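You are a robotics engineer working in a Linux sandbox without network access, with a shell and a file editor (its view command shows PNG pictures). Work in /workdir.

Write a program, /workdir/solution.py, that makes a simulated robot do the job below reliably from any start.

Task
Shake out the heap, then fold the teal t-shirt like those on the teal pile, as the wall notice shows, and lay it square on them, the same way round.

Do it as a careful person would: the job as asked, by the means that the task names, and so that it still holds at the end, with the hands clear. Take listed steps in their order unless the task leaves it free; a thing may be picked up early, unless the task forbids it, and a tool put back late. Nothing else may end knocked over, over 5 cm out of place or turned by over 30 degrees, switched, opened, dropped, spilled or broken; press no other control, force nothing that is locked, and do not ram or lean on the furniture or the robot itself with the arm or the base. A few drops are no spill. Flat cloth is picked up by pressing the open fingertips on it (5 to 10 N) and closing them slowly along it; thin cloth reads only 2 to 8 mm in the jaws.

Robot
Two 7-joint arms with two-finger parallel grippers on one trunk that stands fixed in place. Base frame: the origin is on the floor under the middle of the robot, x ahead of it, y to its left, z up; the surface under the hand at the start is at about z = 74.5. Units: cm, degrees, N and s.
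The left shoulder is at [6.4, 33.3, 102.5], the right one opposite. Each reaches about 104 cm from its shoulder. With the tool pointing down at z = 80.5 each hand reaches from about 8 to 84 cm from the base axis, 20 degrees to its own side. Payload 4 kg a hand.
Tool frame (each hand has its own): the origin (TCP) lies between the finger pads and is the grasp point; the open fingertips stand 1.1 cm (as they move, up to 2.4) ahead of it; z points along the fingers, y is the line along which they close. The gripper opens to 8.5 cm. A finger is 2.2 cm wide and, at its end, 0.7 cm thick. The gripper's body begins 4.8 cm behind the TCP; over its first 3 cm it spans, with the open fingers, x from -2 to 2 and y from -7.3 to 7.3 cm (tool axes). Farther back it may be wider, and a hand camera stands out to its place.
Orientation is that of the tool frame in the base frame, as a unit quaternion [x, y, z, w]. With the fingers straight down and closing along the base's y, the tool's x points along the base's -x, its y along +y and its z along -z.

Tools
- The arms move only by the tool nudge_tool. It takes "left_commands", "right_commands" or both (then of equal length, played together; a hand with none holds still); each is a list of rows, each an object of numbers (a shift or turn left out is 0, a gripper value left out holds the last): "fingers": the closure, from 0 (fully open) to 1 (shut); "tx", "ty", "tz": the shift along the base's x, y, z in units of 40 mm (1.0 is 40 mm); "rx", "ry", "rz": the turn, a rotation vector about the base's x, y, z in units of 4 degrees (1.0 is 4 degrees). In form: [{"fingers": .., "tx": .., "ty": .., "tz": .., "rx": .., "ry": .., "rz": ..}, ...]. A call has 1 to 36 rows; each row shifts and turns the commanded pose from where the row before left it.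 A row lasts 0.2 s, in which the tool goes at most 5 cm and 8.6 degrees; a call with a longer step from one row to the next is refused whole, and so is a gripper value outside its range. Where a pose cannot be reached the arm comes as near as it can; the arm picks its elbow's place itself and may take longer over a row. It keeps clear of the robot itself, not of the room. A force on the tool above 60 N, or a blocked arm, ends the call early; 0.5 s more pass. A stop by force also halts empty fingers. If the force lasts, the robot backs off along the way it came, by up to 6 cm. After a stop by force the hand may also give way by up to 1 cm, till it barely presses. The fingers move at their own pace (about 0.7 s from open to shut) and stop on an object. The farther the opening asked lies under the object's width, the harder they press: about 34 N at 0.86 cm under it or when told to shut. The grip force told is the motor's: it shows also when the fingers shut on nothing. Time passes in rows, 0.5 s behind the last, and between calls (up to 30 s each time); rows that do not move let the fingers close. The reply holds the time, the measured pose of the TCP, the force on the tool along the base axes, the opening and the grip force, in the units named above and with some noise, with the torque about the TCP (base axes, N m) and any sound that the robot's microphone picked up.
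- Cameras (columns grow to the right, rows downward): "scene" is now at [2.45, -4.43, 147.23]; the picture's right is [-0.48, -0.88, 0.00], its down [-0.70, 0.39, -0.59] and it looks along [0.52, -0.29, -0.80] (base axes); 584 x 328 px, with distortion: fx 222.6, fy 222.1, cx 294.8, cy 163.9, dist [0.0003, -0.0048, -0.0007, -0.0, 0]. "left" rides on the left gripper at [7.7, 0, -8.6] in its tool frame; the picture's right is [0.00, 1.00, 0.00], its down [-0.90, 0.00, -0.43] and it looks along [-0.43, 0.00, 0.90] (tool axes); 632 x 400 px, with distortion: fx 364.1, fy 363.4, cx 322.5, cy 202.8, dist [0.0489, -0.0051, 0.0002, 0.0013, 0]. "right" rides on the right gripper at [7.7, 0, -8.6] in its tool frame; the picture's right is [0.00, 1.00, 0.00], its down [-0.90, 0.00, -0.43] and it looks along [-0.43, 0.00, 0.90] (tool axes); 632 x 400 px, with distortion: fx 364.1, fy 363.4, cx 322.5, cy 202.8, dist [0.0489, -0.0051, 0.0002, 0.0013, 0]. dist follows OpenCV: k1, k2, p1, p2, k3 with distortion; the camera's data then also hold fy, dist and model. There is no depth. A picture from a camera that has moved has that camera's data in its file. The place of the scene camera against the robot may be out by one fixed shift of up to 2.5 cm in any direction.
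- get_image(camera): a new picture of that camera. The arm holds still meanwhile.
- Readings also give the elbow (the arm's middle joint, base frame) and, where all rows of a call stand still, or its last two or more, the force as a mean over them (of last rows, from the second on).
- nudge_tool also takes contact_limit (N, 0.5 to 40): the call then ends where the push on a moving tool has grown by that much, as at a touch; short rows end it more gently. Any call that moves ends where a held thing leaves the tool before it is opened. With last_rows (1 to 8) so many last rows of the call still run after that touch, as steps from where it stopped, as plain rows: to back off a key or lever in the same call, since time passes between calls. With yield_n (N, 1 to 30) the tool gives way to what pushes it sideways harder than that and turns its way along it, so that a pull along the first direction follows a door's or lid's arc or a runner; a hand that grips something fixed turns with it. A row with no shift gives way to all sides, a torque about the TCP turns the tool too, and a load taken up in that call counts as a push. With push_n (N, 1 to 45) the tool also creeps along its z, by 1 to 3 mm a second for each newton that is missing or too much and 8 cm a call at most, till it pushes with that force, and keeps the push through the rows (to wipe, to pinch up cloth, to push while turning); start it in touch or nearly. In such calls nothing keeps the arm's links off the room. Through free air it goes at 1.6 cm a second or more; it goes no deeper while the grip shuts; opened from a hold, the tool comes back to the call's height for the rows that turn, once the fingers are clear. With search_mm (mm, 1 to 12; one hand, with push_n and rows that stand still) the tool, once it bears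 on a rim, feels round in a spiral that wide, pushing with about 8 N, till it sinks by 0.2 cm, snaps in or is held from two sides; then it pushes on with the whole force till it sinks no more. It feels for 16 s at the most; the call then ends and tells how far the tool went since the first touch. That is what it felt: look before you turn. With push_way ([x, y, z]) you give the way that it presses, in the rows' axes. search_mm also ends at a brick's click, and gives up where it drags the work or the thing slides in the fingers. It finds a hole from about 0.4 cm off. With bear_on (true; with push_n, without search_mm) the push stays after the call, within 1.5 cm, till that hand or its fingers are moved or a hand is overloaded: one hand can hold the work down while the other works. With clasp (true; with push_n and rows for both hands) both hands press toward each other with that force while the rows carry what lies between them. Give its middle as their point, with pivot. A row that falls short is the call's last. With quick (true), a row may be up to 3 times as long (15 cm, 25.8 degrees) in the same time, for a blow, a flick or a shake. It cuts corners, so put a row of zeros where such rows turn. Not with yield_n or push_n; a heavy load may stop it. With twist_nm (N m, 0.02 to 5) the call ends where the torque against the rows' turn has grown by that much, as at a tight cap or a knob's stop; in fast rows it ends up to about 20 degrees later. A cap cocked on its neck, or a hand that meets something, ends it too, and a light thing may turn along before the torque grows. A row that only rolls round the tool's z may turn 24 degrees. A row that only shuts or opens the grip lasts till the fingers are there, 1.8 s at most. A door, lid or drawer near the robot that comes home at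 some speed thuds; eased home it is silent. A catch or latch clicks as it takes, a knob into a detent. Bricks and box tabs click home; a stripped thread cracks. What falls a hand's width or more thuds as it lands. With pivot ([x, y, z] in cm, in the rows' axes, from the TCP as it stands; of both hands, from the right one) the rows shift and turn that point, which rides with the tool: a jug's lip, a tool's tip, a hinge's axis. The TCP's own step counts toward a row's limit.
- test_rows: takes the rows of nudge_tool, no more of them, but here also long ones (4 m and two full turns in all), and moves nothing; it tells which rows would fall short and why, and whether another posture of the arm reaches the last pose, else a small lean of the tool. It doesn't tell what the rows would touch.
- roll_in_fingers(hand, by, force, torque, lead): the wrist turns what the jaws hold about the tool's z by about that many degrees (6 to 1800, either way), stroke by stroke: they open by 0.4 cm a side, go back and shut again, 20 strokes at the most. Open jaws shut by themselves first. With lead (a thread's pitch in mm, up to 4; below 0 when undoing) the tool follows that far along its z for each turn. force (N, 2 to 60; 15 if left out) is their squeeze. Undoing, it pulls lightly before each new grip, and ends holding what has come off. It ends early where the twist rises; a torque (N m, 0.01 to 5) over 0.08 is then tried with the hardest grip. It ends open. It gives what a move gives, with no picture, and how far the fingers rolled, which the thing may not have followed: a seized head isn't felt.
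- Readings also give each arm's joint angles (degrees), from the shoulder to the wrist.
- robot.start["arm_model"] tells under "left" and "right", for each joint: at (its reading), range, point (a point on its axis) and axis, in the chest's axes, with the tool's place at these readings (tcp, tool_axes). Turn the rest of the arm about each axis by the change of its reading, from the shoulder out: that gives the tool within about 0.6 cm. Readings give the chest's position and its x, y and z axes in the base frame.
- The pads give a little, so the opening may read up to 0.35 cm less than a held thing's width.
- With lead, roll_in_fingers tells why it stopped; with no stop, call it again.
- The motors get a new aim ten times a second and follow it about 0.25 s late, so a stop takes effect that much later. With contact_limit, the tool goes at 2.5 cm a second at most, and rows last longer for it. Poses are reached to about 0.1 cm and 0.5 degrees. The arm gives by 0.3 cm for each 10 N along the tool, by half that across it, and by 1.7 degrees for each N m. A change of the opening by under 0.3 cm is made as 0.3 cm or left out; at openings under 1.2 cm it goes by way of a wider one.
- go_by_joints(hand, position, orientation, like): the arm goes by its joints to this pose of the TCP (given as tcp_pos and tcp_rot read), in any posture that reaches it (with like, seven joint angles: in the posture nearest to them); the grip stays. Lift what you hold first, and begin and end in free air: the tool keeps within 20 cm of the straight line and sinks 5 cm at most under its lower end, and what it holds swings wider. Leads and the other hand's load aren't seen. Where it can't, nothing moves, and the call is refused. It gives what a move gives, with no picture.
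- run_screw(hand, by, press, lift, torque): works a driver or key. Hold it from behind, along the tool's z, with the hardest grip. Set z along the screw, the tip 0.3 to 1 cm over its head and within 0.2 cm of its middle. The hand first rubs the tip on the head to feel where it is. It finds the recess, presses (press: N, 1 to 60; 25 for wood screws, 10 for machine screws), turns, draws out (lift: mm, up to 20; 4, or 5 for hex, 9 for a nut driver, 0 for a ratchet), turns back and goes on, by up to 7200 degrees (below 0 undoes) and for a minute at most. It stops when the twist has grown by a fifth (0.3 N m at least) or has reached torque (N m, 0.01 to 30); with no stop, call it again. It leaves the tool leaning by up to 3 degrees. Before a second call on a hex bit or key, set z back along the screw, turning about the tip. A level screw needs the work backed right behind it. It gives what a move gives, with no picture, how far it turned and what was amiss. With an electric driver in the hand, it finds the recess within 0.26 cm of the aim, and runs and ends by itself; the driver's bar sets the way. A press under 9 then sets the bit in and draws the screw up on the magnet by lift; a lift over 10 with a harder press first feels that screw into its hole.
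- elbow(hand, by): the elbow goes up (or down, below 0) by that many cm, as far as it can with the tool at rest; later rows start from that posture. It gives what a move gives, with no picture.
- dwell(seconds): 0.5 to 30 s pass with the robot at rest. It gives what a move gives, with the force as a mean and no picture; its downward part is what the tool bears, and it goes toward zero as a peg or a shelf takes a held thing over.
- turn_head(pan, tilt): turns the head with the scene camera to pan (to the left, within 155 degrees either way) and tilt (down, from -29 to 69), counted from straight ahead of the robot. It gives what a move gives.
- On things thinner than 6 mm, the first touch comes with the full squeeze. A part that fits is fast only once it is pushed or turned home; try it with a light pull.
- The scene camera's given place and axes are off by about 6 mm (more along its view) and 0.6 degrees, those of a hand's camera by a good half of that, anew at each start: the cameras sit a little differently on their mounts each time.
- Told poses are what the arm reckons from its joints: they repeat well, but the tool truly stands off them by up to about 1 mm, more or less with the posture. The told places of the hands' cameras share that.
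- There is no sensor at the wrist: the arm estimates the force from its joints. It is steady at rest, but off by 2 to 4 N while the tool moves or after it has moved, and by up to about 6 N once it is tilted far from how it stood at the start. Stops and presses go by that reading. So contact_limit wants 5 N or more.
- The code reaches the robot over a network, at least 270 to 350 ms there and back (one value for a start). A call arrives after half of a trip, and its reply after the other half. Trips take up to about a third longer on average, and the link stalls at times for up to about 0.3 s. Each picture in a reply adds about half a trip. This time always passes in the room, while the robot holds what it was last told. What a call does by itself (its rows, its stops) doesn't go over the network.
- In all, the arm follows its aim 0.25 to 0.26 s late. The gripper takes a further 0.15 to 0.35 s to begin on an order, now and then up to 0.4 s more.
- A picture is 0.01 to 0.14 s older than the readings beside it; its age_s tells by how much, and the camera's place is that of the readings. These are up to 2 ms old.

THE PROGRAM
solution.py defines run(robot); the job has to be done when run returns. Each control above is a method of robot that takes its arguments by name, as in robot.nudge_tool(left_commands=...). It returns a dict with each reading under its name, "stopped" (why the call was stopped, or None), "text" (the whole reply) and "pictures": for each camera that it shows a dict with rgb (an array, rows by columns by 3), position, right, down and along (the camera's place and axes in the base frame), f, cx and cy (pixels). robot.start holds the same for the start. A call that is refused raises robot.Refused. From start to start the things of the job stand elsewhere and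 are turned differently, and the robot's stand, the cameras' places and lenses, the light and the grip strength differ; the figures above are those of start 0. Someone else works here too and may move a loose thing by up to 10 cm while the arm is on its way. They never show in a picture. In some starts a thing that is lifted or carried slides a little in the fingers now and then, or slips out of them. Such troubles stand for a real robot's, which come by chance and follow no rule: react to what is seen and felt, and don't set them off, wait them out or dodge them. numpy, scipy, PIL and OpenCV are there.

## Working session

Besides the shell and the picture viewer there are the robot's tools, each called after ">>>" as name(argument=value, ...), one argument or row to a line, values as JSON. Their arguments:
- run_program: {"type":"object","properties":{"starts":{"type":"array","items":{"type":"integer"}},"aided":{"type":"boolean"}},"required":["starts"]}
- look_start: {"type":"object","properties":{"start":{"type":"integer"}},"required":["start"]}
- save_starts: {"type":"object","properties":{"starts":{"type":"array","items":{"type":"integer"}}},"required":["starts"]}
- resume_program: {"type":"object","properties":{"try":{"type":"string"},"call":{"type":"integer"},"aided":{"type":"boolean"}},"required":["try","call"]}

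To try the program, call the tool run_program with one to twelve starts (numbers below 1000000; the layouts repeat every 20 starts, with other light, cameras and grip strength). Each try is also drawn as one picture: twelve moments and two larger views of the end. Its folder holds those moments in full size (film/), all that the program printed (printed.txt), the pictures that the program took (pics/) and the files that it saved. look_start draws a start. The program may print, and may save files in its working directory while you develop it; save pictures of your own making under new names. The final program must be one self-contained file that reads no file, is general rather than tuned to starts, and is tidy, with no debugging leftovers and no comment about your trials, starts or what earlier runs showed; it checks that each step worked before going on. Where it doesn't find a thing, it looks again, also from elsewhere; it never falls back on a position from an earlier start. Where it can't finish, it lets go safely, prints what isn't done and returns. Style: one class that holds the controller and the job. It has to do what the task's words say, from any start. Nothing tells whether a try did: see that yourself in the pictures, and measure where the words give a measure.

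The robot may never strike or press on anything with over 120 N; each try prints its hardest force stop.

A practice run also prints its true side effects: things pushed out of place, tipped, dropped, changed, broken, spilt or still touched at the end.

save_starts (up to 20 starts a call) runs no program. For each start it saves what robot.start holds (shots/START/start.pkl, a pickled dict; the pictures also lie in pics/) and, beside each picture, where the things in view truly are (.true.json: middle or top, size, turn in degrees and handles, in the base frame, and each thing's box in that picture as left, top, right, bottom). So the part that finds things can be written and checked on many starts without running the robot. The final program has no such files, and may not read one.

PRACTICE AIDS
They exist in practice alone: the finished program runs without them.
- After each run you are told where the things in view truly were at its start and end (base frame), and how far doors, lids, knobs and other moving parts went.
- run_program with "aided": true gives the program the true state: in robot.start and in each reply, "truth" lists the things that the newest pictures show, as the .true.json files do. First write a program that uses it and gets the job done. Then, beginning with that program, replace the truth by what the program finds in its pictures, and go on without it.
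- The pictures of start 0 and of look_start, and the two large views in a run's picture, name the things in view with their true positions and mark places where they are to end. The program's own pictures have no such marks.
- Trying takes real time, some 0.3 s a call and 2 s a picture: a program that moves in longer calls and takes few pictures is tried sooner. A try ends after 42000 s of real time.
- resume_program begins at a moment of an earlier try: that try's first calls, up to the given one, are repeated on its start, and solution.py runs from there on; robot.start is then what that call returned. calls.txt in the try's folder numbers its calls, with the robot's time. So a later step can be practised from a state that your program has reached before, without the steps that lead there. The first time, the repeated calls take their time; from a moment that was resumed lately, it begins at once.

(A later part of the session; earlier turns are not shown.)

```bash
cd /workdir/dev; cat src/d2_fold.py src/e_pile.py
```

```text
    # ------------------------------------------------------------ folding

    def find_side(self, side, guess):
        """The shirt's patch, and the frames that its flank and its sleeve on one side lie in."""
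        spots = place(guess, [[14 * side, 8], [16 * side, 48]])
        cloth = self.shirt_in(self.look(np.maximum(spots, (-20, 60))), place(guess, [0, 35]))
        body, body_share = fit(cloth, flank(side), around(guess, 5, 8))
        arm, arm_share = fit(cloth, sleeve(side), around(body, 3, 8))
        if min(body_share, arm_share) < .45:
            raise RuntimeError("the shirt's side does not lie open")
        return cloth, body, arm

    def hem_corner(self, cloth, body, side):
        """The grip across the flank, just above the hem."""
        edge = edge_along(cloth, place(body, [17 * side, 3]), body[2] + 90 - 90 * side, 9)
        if edge is None:
            raise RuntimeError("the hem's corner is not in view")
        return dict(at=edge + place([0, 0, body[2]], [-1.1 * side, -.5]), closing=body[2], gap=4.5, pitch=10)

    def lay_face_down(self):
        """Lift the shirt by its left side, lay it out smooth, and fold that side in."""
        for _ in range(2):
            cloth, body, arm = self.find_side(-1, np.array([-3, 49, -12]))
            grips = {L: self.hem_corner(cloth, body, -1),
                     R: dict(at=place(arm, [-26.6, 54]), closing=arm[2] + 10, gap=5.5, pitch=10)}
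            self.pinch(grips)
            if cloth.printed < 20:
                break
            self.lay_to_the_right()
        else:
            raise RuntimeError("the shirt does not lie face down")
        u, v = LAID[:2]
        left = [pose((u + 2, v + 3), 25, 80, 30), pose((u + 16, v + 3), 52, 72, 50), pose((u + 28, v + 3), 60, 66, 55),
                pose((u + 27, v + 3.5), 46, 68, 45), pose((u - 9, v + 3), 9, 85, 20), pose((u - 20.5, v + 3), 3.5, 90, 20)]
        right = [pose((u - 1, 0), 30, 100, 45), pose((u + 19, 0), 60, 92, 65), pose((u + 45, 0), 67, 85, 70),
                 pose((u + 29, 0), 52, 88, 55), pose((u - 12, 0), 13, 100, 45), pose((u - 26, 0), 5.5, 112, 50)]
        for near, far in zip(left, right):
            far[1] = near[1] + np.sqrt(51.6 ** 2 - (far[0] - near[0]) ** 2 - (far[2] - near[2]) ** 2)
        self.go({L: left, R: right})
        self.play()
        ends = {L: pose((u - 6, v + 3), 2.6, 90, 15), R: pose((u - 3, v + 54), 4, 98, 40)}
        self.go({L: arc(self.poses[L], ends[L], 3), R: arc(self.poses[R], ends[R], 5.5)}, step=3.5)
        self.release((L, R), 0, stroke=1.5)

    def fold_right_side(self):
        """Fold the other side in, so that the shirt is as wide as those on the pile."""
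        cloth, body, arm = self.find_side(1, LAID)
        folds = [edge_along(cloth, place(body, [0, y]), body[2] + 180, 25) for y in range(4, 58, 4)]
        folds = [within(body, edge)[0] for edge in folds if edge is not None]
        if not folds or not 10.5 < -np.median(folds) < 18:
            raise RuntimeError("the left side is not folded in")
        line = WIDTH / 2 + .6 * (np.median(folds) + WIDTH / 2)
        ends = cloth.rim[np.linalg.norm(cloth.rim - place(arm, TIP), axis=1) < 6]
        tip = ends[np.argmax(ends @ unit(body[2]))]
        grips = {L: self.hem_corner(cloth, body, 1), R: dict(at=tip - 1.7 * unit(body[2]), closing=body[2], gap=4.5, pitch=10)}
        self.pinch(grips, rise=1.5)
        paths = {}
        for hand, height, rise, short in ((L, 2.6, 3, 0), (R, 4.5, 8, 2)):
            across, along = within(body, grips[hand]["at"])
            end = place(body, [2 * line + short - across, along])
            paths[hand] = arc(self.poses[hand], np.r_[end, height, self.poses[hand][3:]], rise)
        self.go(paths, step=3.5)
        self.release((L, R), body[2] + 180, stroke=1.5)

    def fold_hem(self):
        """Draw the shirt nearer by its hem, and lay the hem up to the shoulders."""
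        middle = place(LAID, [0, 33])
        cloth = self.shirt_in(self.look(place(LAID, [[0, 48], [0, 10]]), .8), middle)
        frame, size = box(cloth)
        if abs(size[0] - WIDTH) > 3.5 or abs(size[1] - NECK[1]) > 6:
            raise RuntimeError("the sides are not folded in")
        turn, grips = frame[2], {}
        for hand, side in ((L, -1), (R, 1)):
            fold = edge_along(cloth, place(frame, [0, 3 - size[1] / 2]), turn + 90 - 90 * side, 20)
            edge = fold is not None and edge_along(cloth, place([*fold, turn], [-2 * side, 3]), turn - 90, 10)
            if not isinstance(edge, np.ndarray):
                raise RuntimeError("the hem is not in view")
            grips[hand] = dict(at=edge + HEM_BITE * unit(turn + 90), closing=turn + 90, gap=HEM_GAP, scoop=6, firm=True,
                               heading=180)
            if HEM_SIDE:
                grips[hand] = dict(at=place([*edge, turn], [1.2 * side, 1.8]), closing=turn + 90 + 90 * side, gap=HEM_GAP, scoop=5,
                                   firm=True, pitch=25)
        self.pinch(grips)
        paths = {}
        for hand, side in ((L, -1), (R, 1)):
            at, heading = grips[hand]["at"], self.poses[hand][5]
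            line = lambda v: at + (v - at[1]) * unit(turn + 90) / unit(turn + 90)[1] + .3 * side * unit(turn)
            paths[hand] = [pose(line(v), height, 90, 0, heading + (hand == R) * swing) for v, height, swing in
                           ((43, 8, 0), (29.5, 20, 0), (46, 23, 0), (60, 15, 0), (HEM_END, HEM_HEIGHT, 0))]
        paths[R][-1][4] = -20
        self.go(paths, step=4)
        self.release((L, R), turn + 90, stroke=HEM_STROKE, gap=3)

    # ------------------------------------------------------------ the pile

    def find_pile(self, near):
        """Look at the pile from right above it, and note its frame."""
        half = np.array([WIDTH, LENGTH]) / 2
        shape = outline(half * [(-1, .75), (-1, -1), (1, -1), (1, .75)])
        for _ in range(4):
            cloth = patch(self.look(near, PILE_TOP - .6), near, least=300)
            if cloth is None:
                near = np.array([(near[0] + 30) % 90, 78.])
                continue
            frame, share = fit(cloth, shape, [np.r_[cloth.points.mean(0), turn] for turn in range(-30, 31, 15)])
            if share > .6 and np.linalg.norm(frame[:2] - near[:2]) < 9:
                self.pile = frame
                return frame
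            near = frame[:2]
        raise RuntimeError("the pile is not in view")

    def push_pile(self, goal):
        """Slide the pile along one arc to a frame, with both open fingertips against a long side."""
        start = self.pile
        turn, chord = goal[2] - start[2], goal[:2] - start[:2]
        way = within(np.r_[0, 0, start[2] + turn / 2], chord)
        side = -np.sign(way[0])
        offset = np.clip((side * WIDTH / 2 * way[1] - 300 * np.radians(turn)) / way[0], -11, 11)
        frames = [np.r_[start[:2] + share * place([0, 0, turn * (share - 1) / 2], chord), start[2] + turn * share]
                  for share in np.linspace(0, 1, 7)]

        def against(frame, clear):
            at = place(frame, [side * (WIDTH / 2 + 1.1 + clear), offset])
            return stance(R, at, frame[2] + 90, OPEN, .5, pitch=0 if side > 0 else 20, heading=0, firm=True)

        ready = against(start, 3.5)
        self.go({R: [shifted(ready, up=16), ready]}, gaps={R: OPEN})
        self.go({R: against(start, -1)}, step=1.2)
        self.go({R: [against(frame, 0) for frame in frames[1:]]}, step=3)
        self.go({R: against(goal, 3.5)}, step=2)
        self.play()

    def move_pile(self, goal, tolerance):
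        """Push the pile until it lies this near to a frame."""
        for _ in range(3):
            self.push_pile(goal)
            miss = within(goal, self.find_pile(goal[:2])[:2])
            if abs(miss[0]) < tolerance:
                return
        raise RuntimeError("the pile did not go where it was pushed")
```

```bash
cd /workdir/dev; cat src/f_stack.py x25.py hooks.py build.sh
```

```text
    # ------------------------------------------------------------ turning over onto the pile

    def find_package(self, near):
        """Look at the folded shirt from above: its patch, frame and size."""
        cloth = patch(self.look(near, 1.0), near, least=300)
        if cloth is None:
            raise RuntimeError("the folded shirt is not in view")
        return (cloth, *box(cloth))

    def slide_package(self, frame, size, goal):
        """Draw the folded shirt to the left under two fingertips, without turning it."""
        way = within(frame, goal)
        lead = 2.4 - size[0] / 2
        at = place(frame, [lead, np.clip(lead * way[1] / way[0], -6, 6)])
        start = stance(R, at, frame[2] + 90, OPEN, .75, heading=180, firm=True)
        self.go({R: [shifted(start, up=16), shifted(start, up=3)]}, gaps={R: OPEN})
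        self.go({R: start}, step=2)
        self.play()
        self.creep({R: OPEN}, 1, up=0)
        self.go({R: shifted(start, .05 * (goal - frame[:2]))})
        self.go({R: shifted(start, goal - frame[:2])}, step=3.5)
        self.play(push_n=7)

    def fetch_pile(self):
        """Bring the folded shirt and the pile side by side, where both hands reach them."""
        _, frame, size = self.find_package(PACKAGE_SPOT + (6, 0))
        if abs(size[0] - WIDTH) > 4.5 or abs(size[1] - LENGTH) > 4.5:
            raise RuntimeError("the folded shirt is not the size of those on the pile")
        if np.linalg.norm(frame[:2] - PACKAGE_SPOT) > 3:
            self.slide_package(frame, size, PACKAGE_SPOT)
            _, frame, size = self.find_package(PACKAGE_SPOT)
        self.find_pile(self.pile[:2])
        if self.home is None:
            self.home = self.pile
        for room, tolerance in ((8, 5), (2, 1)):
            self.move_pile(np.r_[place(frame, [(size[0] + WIDTH) / 2 + room, (LENGTH - size[1]) / 2]), frame[2]], tolerance)
        self.package = frame, size

    def turn_over(self):
        """Take the left edge with both hands and roll the shirt over, onto the pile."""
        frame, size = self.package
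        cloth = patch(self.look(frame[:2], 1.0), frame[:2], least=300)
        marks = {L: 3.5 - size[1] / 2, R: size[1] / 2 - 8}
        edges = {hand: cloth and edge_along(cloth, place(frame, [0, y]), frame[2] + 180, 22) for hand, y in marks.items()}
        if any(edge is None for edge in edges.values()):
            raise RuntimeError("the folded shirt's edge is not in view")
        self.pinch({hand: dict(at=edge + FLIP_BITE * unit(frame[2]), closing=frame[2], gap=FLIP_GAP, scoop=8, pitch=25, firm=True)
                    for hand, edge in edges.items()}, force=12, rise=1.5)
        paths = {}
        for hand, lean in ((L, (17, 28)), (R, (-35, 0))):
            start = self.poses[hand]
            end = np.r_[place(self.pile, [WIDTH / 2 - FLIP_INSET, marks[hand] + (size[1] - LENGTH) / 2]), 0, lean, start[5]]
            paths[hand] = [np.r_[p[:2], height, p[3:]] for share, height in ((.1, 9), (.27, 17), (.6, 19), (.8, 19), (1, FLIP_HEIGHT))
                           for p in [start + share * (end - start)]]
        self.go(paths, step=4)
        self.release((L, R), self.pile[2], stroke=FLIP_STROKE, gap=FLIP_OPEN)

    def return_pile(self):
        """Slide the pile back to where it stood."""
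        self.find_pile(self.pile[:2])
        self.move_pile(self.home, 1.5)
        self.home = None
V=[dict(HEM_BITE=.6,HEM_GAP=4,HEM_SIDE=0,HEM_END=70.5,HEM_HEIGHT=7.5,HEM_STROKE=2.5,FLIP_BITE=.6,FLIP_GAP=5,FLIP_INSET=3.5,FLIP_HEIGHT=11,FLIP_STROKE=3,FLIP_OPEN=3),
   dict(HEM_BITE=.6,HEM_GAP=4,HEM_SIDE=0,HEM_END=72,HEM_HEIGHT=2.4,HEM_STROKE=4.5,FLIP_BITE=.6,FLIP_GAP=5,FLIP_INSET=1.5,FLIP_HEIGHT=6.5,FLIP_STROKE=4.5,FLIP_OPEN=1.8),
   dict(HEM_BITE=.6,HEM_GAP=4.5,HEM_SIDE=1,HEM_END=72,HEM_HEIGHT=5,HEM_STROKE=0,FLIP_BITE=1.2,FLIP_GAP=5.5,FLIP_INSET=2.5,FLIP_HEIGHT=8,FLIP_STROKE=5,FLIP_OPEN=1.8),
   dict(HEM_BITE=1.2,HEM_GAP=4.5,HEM_SIDE=0,HEM_END=69.5,HEM_HEIGHT=9,HEM_STROKE=3,FLIP_BITE=0,FLIP_GAP=5,FLIP_INSET=2,FLIP_HEIGHT=9,FLIP_STROKE=3,FLIP_OPEN=2.5)]
globals().update(V[{0:0,1:1,3:2,2:3}.get(start_no(),0)])
def peek(c):
    pinch,release=c.pinch,c.release
    def p(grips,**k):
        pinch(grips,**k)
        if c.step in ('fold_hem','turn_over'): c.robot.get_image(camera=L); c.robot.get_image(camera=R)
    def r(*a,**k):
        if c.step in ('fold_hem','turn_over'): c.play(); c.robot.get_image(camera=L); c.robot.get_image(camera=R)
        release(*a,**k)
    c.pinch,c.release=p,r
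def job(c):
    peek(c)
    c.robot.turn_head(pan=-38,tilt=42)
    c.find_pile(np.array([60,77.]))
    for s in 'hang_and_shake spread_by_the_ends lay_by_a_side lay_face_down fold_right_side fold_hem fetch_pile turn_over'.split():
        c.log('==',s); c.step=s; getattr(c,s)()
        if s in ('hang_and_shake',): c.robot.get_image(camera='scene')
    c.find_package(c.pile[:2]); c.robot.get_image(camera='scene')
def run(robot): dev(robot,job,minutes=130)


# ---- dev hooks
import json, os, sys, time
np.set_printoptions(precision=1, suppress=True, linewidth=190)
DRY = bool(os.environ.get('DRY'))
def start_no():
    try: return int(os.getcwd().split('start')[-1])
    except Exception: return int(os.environ.get('START', 0))
def tt(p): return (np.asarray(p, float) - ORIGIN) @ AXES.T
class Spy:
    def __init__(s, r):
        s.r = r; s.start = r.start; s.Refused = r.Refused; s.t0 = time.time(); s.out = sys.stdout if DRY else open('log.txt', 'w'); s.n = 0; s.last = r.start; s.slabs = None; s.shirt = None; s.prev = ''; s.limit = None
        s.log('begin', time.strftime('%H:%M:%S'))
    def log(s, *a): s.out.write(' '.join(map(str, a)) + '\n'); s.out.flush()
    def who(s):
        f = sys._getframe(2); o = []
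        while f:
            if f.f_code.co_name not in ('play', 'view', 'run', 'dev', '<module>', 'f', 'work') and 'self' in f.f_locals and isinstance(f.f_locals['self'], ShirtFolder): o.append(f.f_code.co_name)
            f = f.f_back
        return '<'.join(o[:2])
    def nudge_tool(s, **k):
        if s.limit and time.time() > s.limit: raise KeyboardInterrupt
        r = s.last = s.r.nudge_tool(**k); s.n += 1; o = f"#{s.n}[{r['t']:.1f}|{time.time()-s.t0:.0f}] {s.who()}({len(k.get('left_commands') or k.get('right_commands'))})"
        for h in (L, R):
            if h + '_commands' in k:
                p = tt(np.array(r[h+'_tcp_pos']) + 2.4 * Rotation.from_quat(r[h+'_tcp_rot']).as_matrix()[:, 2])
                o += f" {h[0].upper()}{p} F{(AXES@r[h+'_ft_force']).round().astype(int)} g{r[h+'_finger_gap']:.2f}" + (f" q{','.join(str(round(x)) for x in r[h+'_joint angles'])}" if DRY or r['stopped'] or len(k.get(h+'_commands')) > 9 else '')
        for l in r['text'].split('\n'):
            if l and not l.startswith(('t:', 'left_', 'right_', 'chest', 'head pan', 'stops so far', 'taken')) and 'allow a turn' not in l: o += '\n   ! ' + l[:200]
        s.log(o); return r
    def get_image(s, camera):
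        r = s.r.get_image(camera=camera); s.n += 1; tr = r.get('truth'); o = ''; sl = []
        for t in (tr['things'] if isinstance(tr, dict) else tr or []):
            if 'own_corners' in t: s.shirt = t; o += f" shirt {tt(t['own_corners']).round(1).tolist()} neck {tt(t['neck'])} open {t['lies_open']} top {t['top_z']-74.5:.1f}"
            elif 'folded' in t['name']: sl.append(np.r_[tt(t['centre']), t['yaw'] + 135])
        if sl: s.slabs = sorted(sl, key=lambda x: -x[2]); o += ' pile ' + ' '.join(str(x[[0, 1, 3]]) for x in s.slabs)
        s.log(f'#{s.n} pic {camera}' + (o if o != s.prev else '')); s.prev = o; return r
    def turn_head(s, **k): s.n += 1; s.last = s.r.turn_head(**k); return s.last
    def elbow(s, **k):
        s.n += 1; s.last = r = s.r.elbow(**k); s.log(f"#{s.n}[{r['t']:.1f}] elbow {k} q{np.round(r[k['hand']+'_joint angles'])} {r['stopped']}"); return r
    def go_by_joints(s, **k):
        s.n += 1; s.last = r = s.r.go_by_joints(**k); s.log(f"#{s.n}[{r['t']:.1f}] joints {k['hand']} like{np.round(k['like'])} q{np.round(r[k['hand']+'_joint angles'])} {r['stopped']}"); return r
    def dwell(s, **k): s.n += 1; s.last = s.r.dwell(**k); return s.last
def dev(robot, f, minutes=None):
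    spy = Spy(robot); c = ShirtFolder(spy); c.log = spy.log; g = globals(); g['print'] = spy.log
    if minutes: spy.limit = time.time() + 60 * minutes
    for name in ('fit', 'box'):
        def wrap(fn=g[name], name=name):
            def w(*a, **k):
                r = fn(*a, **k); spy.log('  ', name, sys._getframe(1).f_code.co_name, r[0], np.round(r[1], 2).tolist()); return r
            return w
        g[name] = wrap()
    try: f(c)
    except RuntimeError as e: spy.log('ERROR', e)
    except KeyboardInterrupt: spy.log('LATE')
    finally: json.dump({k: np.asarray(v).tolist() for k, v in spy.last.items() if 'joint angles' in k or 'gap' in k}, open('end.json', 'w'))
#!/bin/sh
# build.sh [experiment]: solution.py = src/* (+ hooks + experiment)
cd /workdir/dev
if [ -n "$1" ]; then cat src/[a-y]*_*.py hooks.py $1.py > ../solution.py; else cat src/*.py > ../solution.py; fi
```

```bash
cd /workdir; ls; ls tries* 2>/dev/null | head -80; cat dev/v2.py dev/dry2.py dev/script.py dev/seq.py dev/mock.py
```

```text
dev
pics
runs
shots
solution.py
start0
"""viewer for the final-style code: from v2 import *; x = module of src/*"""
import glob,json,types,os,sys
import numpy as np,cv2
from PIL import Image
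x=types.ModuleType('x'); exec(''.join(open(f).read() for f in sorted(glob.glob('/workdir/dev/src/[a-y]*_*.py'))),x.__dict__)
np.set_printoptions(precision=1,suppress=True,linewidth=170)
def pic(run,n):
    f=glob.glob(f'/workdir/runs/{run}/pics/{n:03d}_*.png') if isinstance(n,int) else [f'/workdir/runs/{run}/pics/{n}.png']
    p=json.load(open(f[0][:-4]+'.json')); p['rgb']=np.array(Image.open(f[0]).convert('RGB')); return p
def draw(v,box,pts=(),sc=2,label='',grid=True):
    im=np.where(v.seen[...,None],v.rgb,v.rgb*.4); im=(255*(im/255)**.75).clip(0,255).astype(np.uint8)
    c=lambda p:(np.asarray(p)-x.MAP_CORNER)*x.PIXELS
    (a,b),(d,e)=c((box[0],box[2])).astype(int),c((box[1],box[3])).astype(int); im=cv2.resize(im[b:e,a:d],None,fx=sc,fy=sc,interpolation=cv2.INTER_CUBIC)[::-1].copy()
    q=lambda p:(int((p[0]-box[0])*4*sc+sc/2),int(im.shape[0]-(p[1]-box[2])*4*sc-sc/2))
    if grid:
        for u in range(-60,100,10): cv2.line(im,q((u,box[2])),q((u,box[2]+1)),(0,0,0)); cv2.putText(im,str(u),q((u,box[2]+1)),0,.35,(0,0,0))
        for w in range(40,121,10): cv2.line(im,q((box[0],w)),q((box[0]+1,w)),(0,0,0)); cv2.putText(im,str(w),q((box[0]+1,w)),0,.35,(0,0,0))
    for k,P in enumerate(pts):
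        P=np.atleast_2d(P)
        for p in P: cv2.circle(im,q(p),1 if len(P)>8 else 3,[(255,0,0),(255,255,0),(255,0,255),(255,255,255)][k%4],-1)
    cv2.putText(im,label,(30,12),0,.45,(0,0,160)); return im
def sheet(ims,cols,out='/workdir/dev/o.png'):
    h=max(i.shape[0] for i in ims); w=max(i.shape[1] for i in ims); S=np.zeros((h*-(-len(ims)//cols),w*cols,3),np.uint8)
    for k,i in enumerate(ims): S[k//cols*h:k//cols*h+i.shape[0],k%cols*w:k%cols*w+i.shape[1]]=i
    Image.fromarray(S).save(out)
"""dry2.py START [end.json]: kinematic run of solution.py with drawn pictures"""
import sys,os,json,importlib.util
sys.path.insert(0,'/workdir/dev'); os.environ['DRY']='1'; os.environ['START']=sys.argv[1]
from mock import *
import cv2
sp=importlib.util.spec_from_file_location('sol','/workdir/solution.py'); x=importlib.util.module_from_spec(sp); sp.loader.exec_module(x)
class M(Mock):
    things={}
    def nudge_tool(s,**k):
        r=Mock.nudge_tool(s,**k); r['text']+=f"clear {s.clear} j6 {np.round(s.j6)} dq {s.dq:.0f}"*bool(s.clear[0]<14 or s.j6[0]<9 or s.dq>22 or s.j6[1]>112); return r
    def rep(s):
        r=Mock.rep(s)
        for h in s.arm:
            c,Rm,_,_=s.arm[h].fk(s.q[h]); z=c[2]-74.5+(2.4-x.fingertip_retreat(s.gap[h]))*Rm[2,2]-1.1*abs(Rm[2,0])-(s.gap[h]/2+.7)*abs(Rm[2,1]); r[h+'_ft_force']=np.array([0,0,max(0,-24*z)])
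        return r
    def elbow(s,hand,by):
        c,Rm,_,_=s.arm[hand].fk(s.q[hand]); s.q[hand]=s.arm[hand].ik(c,Rm,s.q[hand],n=150,up=.5)[0]; s.t+=2; return s.rep()
    def get_image(s,camera):
        p=dict(s.start['pictures'][camera]); s.t+=.4
        if camera!='scene':
            c,Rm,_,_=s.arm[camera].fk(s.q[camera]); p.update(position=c+Rm@[7.7,0,-8.6],right=Rm@[0,1,0],down=Rm@[-.903,0,-.43],along=Rm@[-.43,0,.903])
        im=np.full(p['rgb'].shape,(150,160,158),np.uint8)
        for poly,z in s.things.values():
            P=x.outline(np.r_[poly,poly[:1]])[0]; cv2.fillPoly(im,[(np.stack(x.project(p,np.c_[P,0*P[:,0]+z]),1).clip(-3e3,3e3)*8).astype(np.int32)],(40,110,115),shift=3)
        p['rgb']=im; return {'pictures':{camera:p}}
m=M(int(sys.argv[1]))
if len(sys.argv)>2:
    st=json.load(open(sys.argv[2]))
    for h in ('left','right'): m.q[h]=np.array(st[h+'_joint angles'],float); m.gap[h]=st[h+'_finger_gap']
    m.start={**m.start,**m.rep(),'pictures':m.start['pictures']}
def slab(F,w=28.6,h=37.2): return x.place(F,np.array([(-1,-1),(1,-1),(1,1),(-1,1)])*[w/2,h/2])
half=np.array([x.HEM,x.PIT,x.CUFF,x.TIP,x.SLEEVE_TOP,x.SHOULDER_END,x.NECK]); SHIRT=np.r_[half,[(0,64.5)],half[::-1]*[-1,1]]
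def after(name,f):
    if hasattr(x.ShirtFolder,name):
        o=getattr(x.ShirtFolder,name)
        def w(c,*a,**k): r=o(c,*a,**k); f(c,*a); return r
        setattr(x.ShirtFolder,name,w)
m.things['pile']=slab(eval(os.environ.get('PILE','(65.7,76.2,-4)'))),3.3
after('push_pile',lambda c,g:m.things.update(pile=(slab(g),3.3)))
if os.path.exists('/workdir/dev/script.py'): exec(open('/workdir/dev/script.py').read())
os.makedirs('/tmp/dry',exist_ok=True); os.chdir('/tmp/dry'); x.run(m)
src=open('/workdir/solution.py').read()
def put(P,z=.5): m.things['shirt']=(np.array(P,float),z)
A=int(sys.argv[1]) in (0,3,5,6,8,9,11,12,15,18,19)
blob=np.array([(-11,73)])+13*x.unit(np.arange(0,360,30)); tip=np.array((.3,63) if A else (-24,85.)); d=x.unit(x.bearing(tip-(-11,73))+90)
hull=cv2.convexHull(blob.astype(np.float32))[:,0]
if len(sys.argv)<=2:
    put(hull,1); m.things['lobe']=(np.array([(-11,73)+4*d,tip+(tip-(-11,73))*.2+3*d,tip+(tip-(-11,73))*.2-3*d,(-11,73)-4*d]),1)
else: put(slab((-9.3,69,-6),30.5,35.2),1.)
def f(c): m.things.pop('lobe',None); put([(-36,62),(-20,56),(20,60),(28,64),(20,68),(-20,74)],1)
after('hang_and_shake',f)
def f(c):
    corner,tip=c.poses[x.L][:2],c.poses[x.R][:2]; turn=x.bearing(tip-corner)-x.bearing(np.add(x.TIP,x.HEM))
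    F=np.r_[corner-x.place([0,0,turn],[2.5-x.HEM[0],3]),turn]; print('diag',F); put(x.place(F,SHIRT))
after('spread_by_the_ends',f)
after('lay_to_the_right',lambda c:put(x.place([-4,49,-11],SHIRT)))
after('lay_face_down',lambda c:put(x.place(x.LAID,np.c_[np.maximum(SHIRT[:,0],-14.3),SHIRT[:,1]])))
after('fold_right_side',lambda c:put(x.place(x.LAID,np.c_[np.clip(SHIRT[:,0],-14.3,14.8),SHIRT[:,1]])))
after('fold_hem',lambda c:put(slab((-13,66.5,-3),30,35),1.))
after('slide_package',lambda c,f,s,g:put(slab((*g,f[2]),*s),1.))
after('turn_over',lambda c,*a:m.things.pop('shirt'))
"""seq.py RUN cols scale [from]: right-hand pictures (+left with L) of a run, cropped"""
import sys,glob,cv2,numpy as np,os
run=glob.glob('/workdir/runs/'+sys.argv[1])[0]; cols=int(sys.argv[2]); sc=float(sys.argv[3]); ns=sys.argv[4:]
fs=[f for n in ns for f in glob.glob(f'{run}/pics/{int(n):03d}_*.png')]
ims=[]
for f in fs:
    a=cv2.imread(f); a=(255*(a/255)**.75).astype(np.uint8); b=np.zeros((400,632,3),np.uint8); b[:a.shape[0],:a.shape[1]]=a
    b=cv2.resize(b,None,fx=sc,fy=sc,interpolation=cv2.INTER_AREA if sc<1 else cv2.INTER_CUBIC); cv2.putText(b,os.path.basename(f)[:-4],(3,14),0,.5,(0,0,200),1); ims.append(b)
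ims+=[ims[0]*0]*(-len(ims)%cols)
cv2.imwrite(os.environ.get('O','/workdir/dev/o.png'),np.vstack([np.hstack(ims[i:i+cols]) for i in range(0,len(ims),cols)]))
import sys,os,importlib.util,pickle
sys.path.insert(0,'/workdir/dev')
from kin import *
class Mock:
    class Refused(Exception): pass
    def __init__(s,n):
        s.start=pickle.load(open(f'/workdir/shots/{n%20}/start.pkl','rb')); s.arm={h:Arm(s.start,h) for h in('left','right')}
        s.q={h:s.arm[h].q0.copy() for h in s.arm}; s.t=0; s.gap={h:8.5 for h in s.arm}; s.note=''
    def rep(s):
        r={'t':s.t,'stopped':None,'text':s.note,'pictures':{}}; s.note=''; s.t+=.4
        for h,a in s.arm.items():
            p,R,P,_=a.fk(s.q[h]); r.update({h+'_tcp_pos':p,h+'_tcp_rot':Rot.from_matrix(R).as_quat(),h+'_ft_force':np.zeros(3),h+'_finger_gap':s.gap[h],h+'_joint angles':s.q[h],h+'_elbow':P[3]})
        return r
    def nudge_tool(s,left_commands=None,right_commands=None,quick=False,**kw):
        C={h:r for h,r in (('left',left_commands),('right',right_commands)) if r}; n=len(next(iter(C.values()))); assert n<=36; cur={h:s.arm[h].fk(s.q[h])[:2] for h in C}; s.clear=(99,); s.j6=[999,-999]; s.dq=0
        for i in range(n):
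            for h in C:
                r=C[h][i]; p,R=cur[h]
                d=4*np.array([r.get(k,0) for k in('tx','ty','tz')]); w=4*np.array([r.get(k,0) for k in('rx','ry','rz')]); k=3 if quick else 1
                if np.linalg.norm(d)>5*k or np.linalg.norm(w)>8.6*k: raise s.Refused(f'long row {h} {i} {d} {w}')
                p=p+d; R=Rot.from_rotvec(np.radians(w)).as_matrix()@R; cur[h]=p,R; q0=s.q[h]
                s.q[h],e,er,_=s.arm[h].ik(p,R,s.q[h],n=12,up=.02); s.dq=max(s.dq,np.abs(s.q[h]-q0).max()); s.j6=[min(s.j6[0],s.q[h][5]),max(s.j6[1],s.q[h][5])]
                if e>.5 or er>2: s.note+=f'{h} out of reach row {i} {e:.1f} {er:.1f}\n'
                if 'fingers' in r: s.gap[h]=max(.4,8.5*(1-r['fingers']))
            s.clear=min(s.clear,(*map(float,clearance(s.arm,s.q['left'],s.q['right'])),i))
            if s.note: break
        s.t+=.2*n+.5; return s.rep()
    def go_by_joints(s,hand,position,orientation,like=None):
        s.q[hand],e,er,_=s.arm[hand].ik(np.array(position),Rot.from_quat(orientation).as_matrix(),like,up=0); assert e<.3; s.t+=3; return s.rep()
    def turn_head(s,pan,tilt): s.t+=1.5; return s.rep()
    def dwell(s,seconds): s.t+=seconds; return s.rep()
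    def get_image(s,camera): s.t+=.5; return {'pictures':{camera:s.start['pictures']['scene']}}
if __name__=='__main__':
    os.environ['START']=sys.argv[1]
    sp=importlib.util.spec_from_file_location('sol','/workdir/solution.py'); m=importlib.util.module_from_spec(sp); sp.loader.exec_module(m); m.run(Mock(int(sys.argv[1])))
    if os.path.exists('/workdir/dev/batch.t0'): os.remove('/workdir/dev/batch.t0')
```

```bash
cd /workdir; ls runs | tail -20; ls runs/026_start3 runs/026_start3/pics | head -100; cat runs/026_start3/log.txt | cut -c1-260
```

```text
018_start0
019_start0
020_start0
021_start0
022_start0
023_start0
023_start1
023_start2
023_start3
023_start4
023_start7
024_start0
025_start0
025_start1
025_start2
025_start3
026_start0
026_start1
026_start2
026_start3
runs/026_start3:
calls.txt
end.json
film
film.png
log.txt
pics
printed.txt
solution.py

runs/026_start3/pics:
000_left.json
000_left.png
000_right.json
000_right.png
000_scene.json
000_scene.png
004_right.json
004_right.png
009_right.json
009_right.png
012_right.json
012_right.png
015_right.json
015_right.png
025_scene.json
025_scene.png
026_left.json
026_left.png
034_right.json
034_right.png
042_right.json
042_right.png
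044_right.json
044_right.png
053_right.json
053_right.png
055_right.json
055_right.png
061_right.json
061_right.png
063_right.json
063_right.png
067_left.json
067_left.png
068_right.json
068_right.png
071_left.json
071_left.png
072_right.json
072_right.png
074_right.json
074_right.png
079_right.json
079_right.png
082_right.json
082_right.png
087_right.json
087_right.png
091_right.json
091_right.png
093_right.json
093_right.png
097_left.json
097_left.png
099_right.json
099_right.png
101_left.json
101_left.png
102_right.json
102_right.png
105_right.json
105_right.png
107_scene.json
107_scene.png
begin 17:45:13
#2[8.1|21] look<find_pile(26) L[-33.9  38.1  15.9] F[0 1 1] g8.51 q50,32,21,90,-20,47,29 R[60.  70.9 50.9] F[-1  0  0] g8.51 q-81,30,38,28,-34,104,52
#3 pic right shirt [[-12.4, 63.4, 0.4], [-15.1, 73.8, 0.2], [-0.7, 64.8, 1.2], [-19.2, 65.9, 0.1]] neck [-10.   83.7   0.5] open 0.12 top 14.4
#4[11.4] joints left like[ 26.  31. -18.  90.  18.  47.  29.] q[31. 32. -9. 88.  3. 46. 10.] None
#5[15.1] joints right like[-99.  29. -18.  29.  18. 104.  52.] q[-98.  31. -20.  27.   6. 101.  40.] None
   fit find_pile [52.7 71.7 -1.9] 0.81
#6[17.2|50] look<find_pile(2) R[52.7 65.7 51. ] F[-1  1  0] g8.51
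#7 pic right
   fit find_pile [53.  71.5 -0.8] 0.83
== hang_and_shake
#8[21.4|63] look<find_heap(13) R[-10.1  69.   50.9] F[-1  1  0] g8.51 q-26,22,-51,46,38,104,-52
#9 pic right
#10[24.2] joints right like[-11.  17. -18.  46.  18. 104. -52.] q[-14.  18. -24.  47.  24. 100. -45.] None
#11[25.5|76] look<find_heap(1) R[-11.8  67.4  51. ] F[0 0 0] g8.51
#12 pic right
#13[29.8|129] pinch<hang_and_shake(14) R[-1.7 67.8 -0.3] F[0 1 7] g6.07 q-32,44,-22,105,26,36,2
#14[33.7|304] pinch<hang_and_shake(6) R[-1.5 67.8  1.5] F[-1  1  0] g0.55
#15[38.4|490] hang_and_shake(18) R[-36.1  67.9  80.1] F[-1 -2  1] g0.52 q-3,16,-35,42,44,50,-27
#16[43.5|646] hang_and_shake(12) R[-36.   68.1  80. ] F[ 0 -2  0] g0.52 q-4,16,-36,44,45,48,-28
#17[50.1|868] hang_and_shake(25) L[-31.1  52.   29.9] F[-1  1  1] g8.51 q38,34,-7,64,3,52,1 R[31. 64. 11.] F[0 0 0] g0.52 q-51,23,16,113,-9,45,17
#18 pic scene shirt [[-36.3, 61.8, 1.6], [-8.1, 68.2, 1.1], [29.8, 62.3, 11.2], [-18.1, 69.0, 0.1]] neck [ 9.6 57.3  0.2] open 0.28 top 13.1 pile [53.1 71.2  0. ] [52.8 71.8 -3. ]
== spread_by_the_ends
#19 pic left shirt [[-36.3, 61.8, 1.6], [-8.1, 68.2, 1.1], [29.8, 62.3, 11.3], [-18.1, 69.0, 0.1]] neck [ 9.6 57.3  0.2] open 0.28 top 13.1 pile [53.1 71.2  0. ] [52.8 71.8 -3. ]
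#20[54.5|1032] pinch<spread_by_the_ends(11) L[-32.3  64.1   0.5] F[-1  1  7] g6.55 q23,83,-33,25,-4,58,71
#21[58.1|1166] pinch<spread_by_the_ends(6) L[-32.   64.2   2. ] F[0 0 0] g0.33
== lay_by_a_side
#22[63.6|1370] look<lay_by_a_side(22) L[-33.9  56.8  15.8] F[1 2 0] g0.33 q41,44,2,76,-5,24,4 R[32.  66.1 16.8] F[-3  0  0] g0.52 q-64,14,6,114,-11,43,25
#23[68.6|1563] look<lay_by_a_side(21) L[-34.   49.1   4. ] F[-1  1 -1] g0.33 q42,50,4,78,-6,32,5 R[-2.1 71.9 51.1] F[0 0 1] g8.51 q-19,13,-9,52,13,96,-32
#24 pic right shirt [[-34.9, 46.1, 6.3], [-7.2, 74.7, 0.6], [33.6, 53.2, 0.2], [-16.5, 82.7, 0.1]] neck [18.4 74.5  0.2] open 0.47 top 7.4
   fit lay_by_a_side [-23.9  24.2 -39.4] 0.85
#25[72.9|1711] pinch<lay_by_a_side(14) R[-9.8 83.3  0. ] F[ 0  0 11] g5.59 q-14,55,-2,73,15,47,-66
#26[76.7|1846] pinch<lay_by_a_side(6) R[-9.6 83.1  1.2] F[-1  0  0] g0.33
== lay_face_down
#27[84.6|2075] look<find_side(31) L[ 1.5 49.4 15.3] F[-1  2  0] g0.33 q71,44,1,74,10,30,-15 R[15.8 96.6 16.7] F[-1  0  0] g0.33 q-52,38,-17,84,20,30,-20
#28[92.4|2195] look<find_side(31) L[-33.9  38.1  16. ] F[0 1 1] g4.51 q33,32,-6,88,1,45,12 R[-14.8  54.1  50.9] F[0 1 0] g8.51 q-8,13,-43,56,31,105,-68
#29 pic right shirt [[14.8, 45.1, -5.6], [-23.2, 47.0, -1.0], [-26.1, 97.7, 0.1], [24.2, 94.8, 0.6]] neck [  4.4 107.1   0.2] open 0.84 top 3.1
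#30[96.4|2208] look<find_side(9) R[-8.7 93.2 51.2] F[0 0 0] g8.51
#31 pic right
   fit find_side [-2.3 46.7 -3.3] 0.94
   fit find_side [ -8.1  43.6 -12.3] 0.83
#32[100.8|2243] pinch<lay_face_down(14) L[-23.2  51.2   0.1] F[0 2 7] g4.59 q47,62,-3,57,2,51,-1 R[-22.6 103.    0.4] F[1 0 6] g5.55 q-13,80,-23,24,49,56,-54
#33[103.0|2320] pinch<lay_face_down(6) L[-23.2  51.    1.4] F[1 2 0] g0.22 R[-22.4 102.9   1.6] F[-2  0  0] g0.44
#34[108.7|2485] lay_face_down(20) L[16.3 55.  58. ] F[0 3 0] g0.30 q78,40,-1,28,13,48,-13 R[ 31.  103.8  64.7] F[ 0 -1 -1] g0.37 q-77,29,-47,45,32,46,-9
#35[114.2|2605] lay_face_down(19) L[-31.8  55.2   3.3] F[0 1 0] g0.22 q39,58,-4,62,4,40,2 R[-37.5 106.3   5.6] F[-1  0  2] g0.37 q-8,82,-24,23,61,33,-48
== fold_right_side
#36[122.3|2702] look<find_side(32) L[-34.1  37.9  16.1] F[0 2 0] g3.55 q33,31,-6,89,0,45,12 R[ 2.5 54.1 50.9] F[-1  1  1] g8.47 q-54,-14,-35,77,0,94,-26
#37 pic right shirt [[12.6, 51.5, 1.0], [-16.5, 51.1, 2.1], [-19.7, 106.1, 1.2], [20.6, 103.3, 1.4]] neck [-14.1 115.2   0.2] open 0.74 top 3.3
#38[126.2|2712] look<find_side(9) R[ 4.5 93.9 51.1] F[-2  0  0] g8.47
#39 pic right
   fit find_side [-9.8 50.3  2. ] 0.96
   fit find_side [-5.4 50.   7.5] 0.98
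#40[130.9|2736] pinch<fold_right_side(15) L[10.7 54.4  0.3] F[0 1 6] g4.59 q80,76,8,28,7,57,-39 R[ 20.5 102.8   0.1] F[-1 -1  5] g4.51 q-55,72,-30,38,31,64,-8
#41[134.2|2821] pinch<fold_right_side(6) L[10.6 54.3  1.3] F[0 1 0] g0.33 R[ 20.7 102.7   1. ] F[0 0 0] g0.41
== fold_hem
#42[141.4|2942] look<fold_hem(31) L[-34.  38.  16.] F[-1  1  2] g3.51 q32,32,-8,88,1,46,12 R[-11.5  93.9  51. ] F[-1  1  0] g8.51 q-20,39,-27,24,38,83,-34
#43 pic right shirt [[-6.4, 50.3, 2.0], [-14.6, 51.1, 2.0], [-18.6, 105.7, 1.2], [-15.9, 101.0, 4.6]] neck [-12.7 114.7   0.2] open 0.51 top 4.6
#44[144.5|2950] look<fold_hem(8) R[-11.4  56.1  51.1] F[-1  0  0] g8.51
#45 pic right
   box fold_hem [-11.4  83.4   1. ] [27.84, 66.51]
#46[149.0|2975] pinch<fold_hem(14) L[-22.7  52.4   0.5] F[0 1 5] g4.51 q45,55,-4,78,0,21,-4 R[ 1.3 52.3 -0. ] F[ 0  0 11] g4.59 q-22,32,-11,135,13,11,-44
#47[151.2|3047] pinch<fold_hem(6) L[-22.4  52.4   2.2] F[1 1 0] g0.30 R[ 1.5 52.4  1.8] F[-2  2  0] g0.41
#48 pic left shirt [[-3.8, 49.4, 2.3], [-16.3, 50.6, 2.7], [-18.6, 105.7, 1.2], [-15.8, 101.0, 4.6]] neck [-12.7 114.7   0.2] open 0.51 top 4.6
#49 pic right shirt [[-3.8, 49.4, 2.3], [-16.4, 50.5, 2.7], [-18.6, 105.7, 1.2], [-15.8, 101.0, 4.6]] neck [-12.7 114.7   0.2] open 0.51 top 4.6
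#50[157.5|3252] fold_hem(21) L[-23.2  72.    5.2] F[1 1 2] g0.30 q47,75,-1,28,1,40,-4 R[ 1.3 72.   5. ] F[-1  0  0] g0.41 q-29,52,-2,73,-4,75,-15
#51 pic left shirt [[-2.8, 70.9, 7.0], [-16.9, 70.5, 5.2], [-17.1, 75.2, 1.1], [-14.9, 72.3, 2.9]] neck [-11.4  84.2   0.2] open 0.28 top 8.1
#52 pic right
== fetch_pile
#53[163.3|3355] look<find_package(19) L[-34.1  37.9  15.8] F[0 1 0] g2.96 q33,31,-6,89,0,45,12 R[-18.   62.5  51.1] F[-1  1  0] g8.51 q12,20,-3,42,20,103,-53
#54 pic right shirt [[-4.9, 71.1, 5.0], [-16.9, 71.3, 4.5], [-17.2, 75.3, 0.9], [-15.2, 72.3, 2.5]] neck [-11.4  84.2   0.2] open 0.28 top 6.9
   box find_package [-10.6  68.6   1.5] [29.01, 35.1]
#55[168.3|3383] slide_package<fetch_pile(17) R[-22.8  68.6  -0.3] F[-1  1  6] g8.55 q-10,56,-21,74,22,53,32
#56[170.3|3453] slide_package<fetch_pile(6) R[-36.   68.4  -0.6] F[1 1 6] g8.66
#57[174.3|3502] look<find_package(15) R[-24.   62.4  50.8] F[0 0 0] g8.51 q19,26,2,35,20,103,-55
#58 pic right shirt [[-18.1, 72.7, 4.4], [-30.4, 71.8, 4.5], [-30.0, 75.7, 0.9], [-27.9, 72.9, 2.2]] neck [-25.1  85.1   0.2] open 0.28 top 6.7
   box find_package [-23.   69.8   9.5] [29.32, 35.0]
#59[179.8|3515] look<find_pile(16) R[52.9 65.4 51. ] F[0 0 1] g8.51 q-56,18,59,53,-28,98,58
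#60 pic right
#61[185.5] joints right like[-103.   13.  -18.   53.   18.   98.   58.] q[-102.   15.  -16.   51.   -1.   94.   41.] None
   fit find_pile [53.1 71.4 -0.8] 0.83
#62[193.6|3556] push_pile<move_pile(36) R[32.3 77.9 -0.7] F[-1  1  1] g8.51 q-58,48,3,90,-4,42,-62
#63[197.3|3566] look<find_pile(14) R[13.3 70.3 51. ] F[-1  0  0] g8.51 q-48,2,-12,65,2,90,-9
#64 pic right
   fit find_pile [13.7 75.1 10.3] 0.77
#65[203.3|3584] push_pile<move_pile(22) R[26.8 74.8 -0.9] F[-2  1  0] g8.51 q-52,44,4,100,-5,35,-67
#66[207.8|3594] look<find_pile(14) R[ 7.7 69.4 51.1] F[-2  0  1] g8.51 q-36,3,-12,64,7,91,-20
#67 pic right
   fit find_pile [ 7.5 75.  10.3] 0.78
== turn_over
#68[211.2|3603] look<turn_over(7) R[-23.   63.7  51. ] F[-1 -1  1] g8.51
#69 pic right
#70[215.6|3633] pinch<turn_over(14) L[-34.4  54.7   0.6] F[-1  1  6] g5.51 q34,58,-6,72,-6,25,3 R[-34.8  78.4   0.5] F[-1 -1  5] g5.59 q6,67,-16,52,47,58,-69
#71[216.6|3664] bear<pinch(1) L[-34.6  54.8   0.4] F[-2  0 13] g5.62 R[-34.9  78.5   0.3] F[-4  0 10] g5.70
#72[218.7|3734] pinch<turn_over(6) L[-34.   54.7   1.1] F[-1  4  6] g0.41 R[-34.   78.5   0.9] F[-2  1  2] g0.37
#73 pic left shirt [[-19.4, 72.7, 4.4], [-31.6, 71.6, 4.7], [-31.1, 75.9, 1.5], [-29.1, 73.0, 2.2]] neck [-26.7  85.1   0.2] open 0.27 top 6.7 pile [ 7.9 75.  12. ] [ 7.8 75.  10. ]
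#74 pic right
#75[224.9|3958] turn_over(17) L[21.7 62.7  7.5] F[0 3 1] g0.41 q76,76,3,29,-6,28,-39 R[17.4 85.9  7.9] F[0 0 2] g0.37 q-84,66,-54,67,14,66,13
#76 pic left shirt [[-4.6, 74.3, 4.1], [0.4, 70.5, 4.1], [5.7, 73.7, 4.1], [7.6, 73.3, 4.3]] neck [ 6.9 87.5  4.1] open 0.25 top 9.2 pile [ 7.9 75.  12. ] [ 7.8 75.  10. ]
#77 pic right shirt [[-4.6, 74.3, 4.1], [0.4, 70.5, 4.1], [5.7, 73.7, 4.1], [7.6, 73.3, 4.3]] neck [ 6.9 87.5  4.1] open 0.25 top 9.3 pile [ 7.9 75.  12. ] [ 7.8 75.  10. ]
#78[232.1|4097] look<find_package(26) L[-33.9  38.   16. ] F[0 0 1] g1.81 q28,32,-13,89,5,45,8 R[ 7.6 69.  51.1] F[0 0 1] g8.51 q-77,7,-61,64,14,92,-25
#79 pic right shirt [[-4.6, 74.3, 4.1], [0.4, 70.5, 4.1], [5.7, 73.7, 4.1], [7.6, 73.3, 4.4]] neck [ 6.7 87.5  4.1] open 0.27 top 8.8
#80[235.2] joints right like[-41.   3. -18.  64.  18.  92. -25.] q[-52.   4. -30.  64.   8.  91. -20.] None
   box find_package [ 7.9 73.9 15.5] [30.32, 38.29]
#81 pic scene
```

View /workdir/runs/026_start3/film.png

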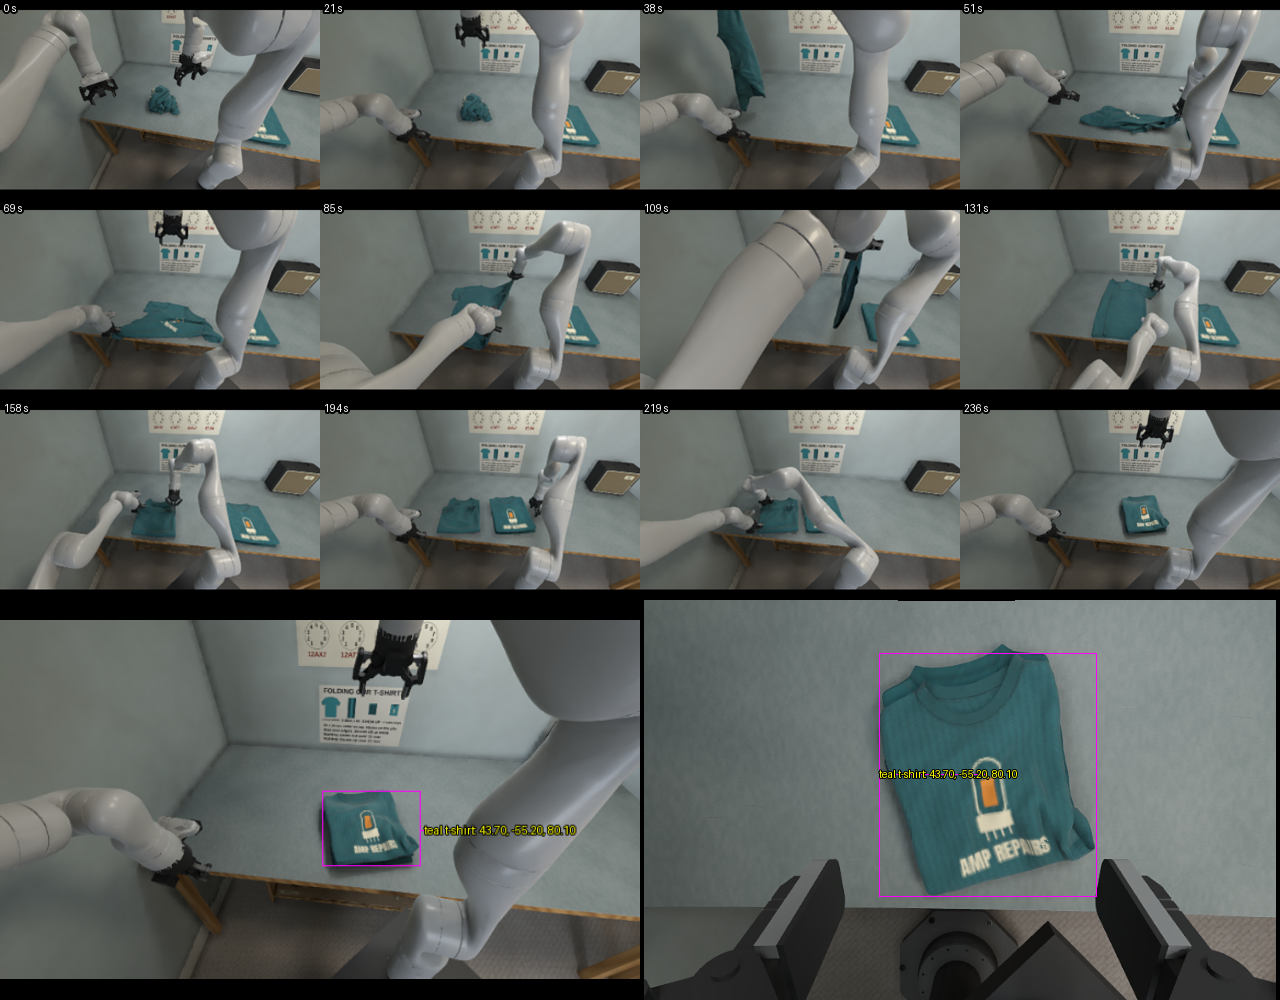

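```bash
cd /workdir/dev; python3 seq.py 026_start3 3 0.8 79 82 93 97 99 101 102 105 107
```

```text
(no output)
```

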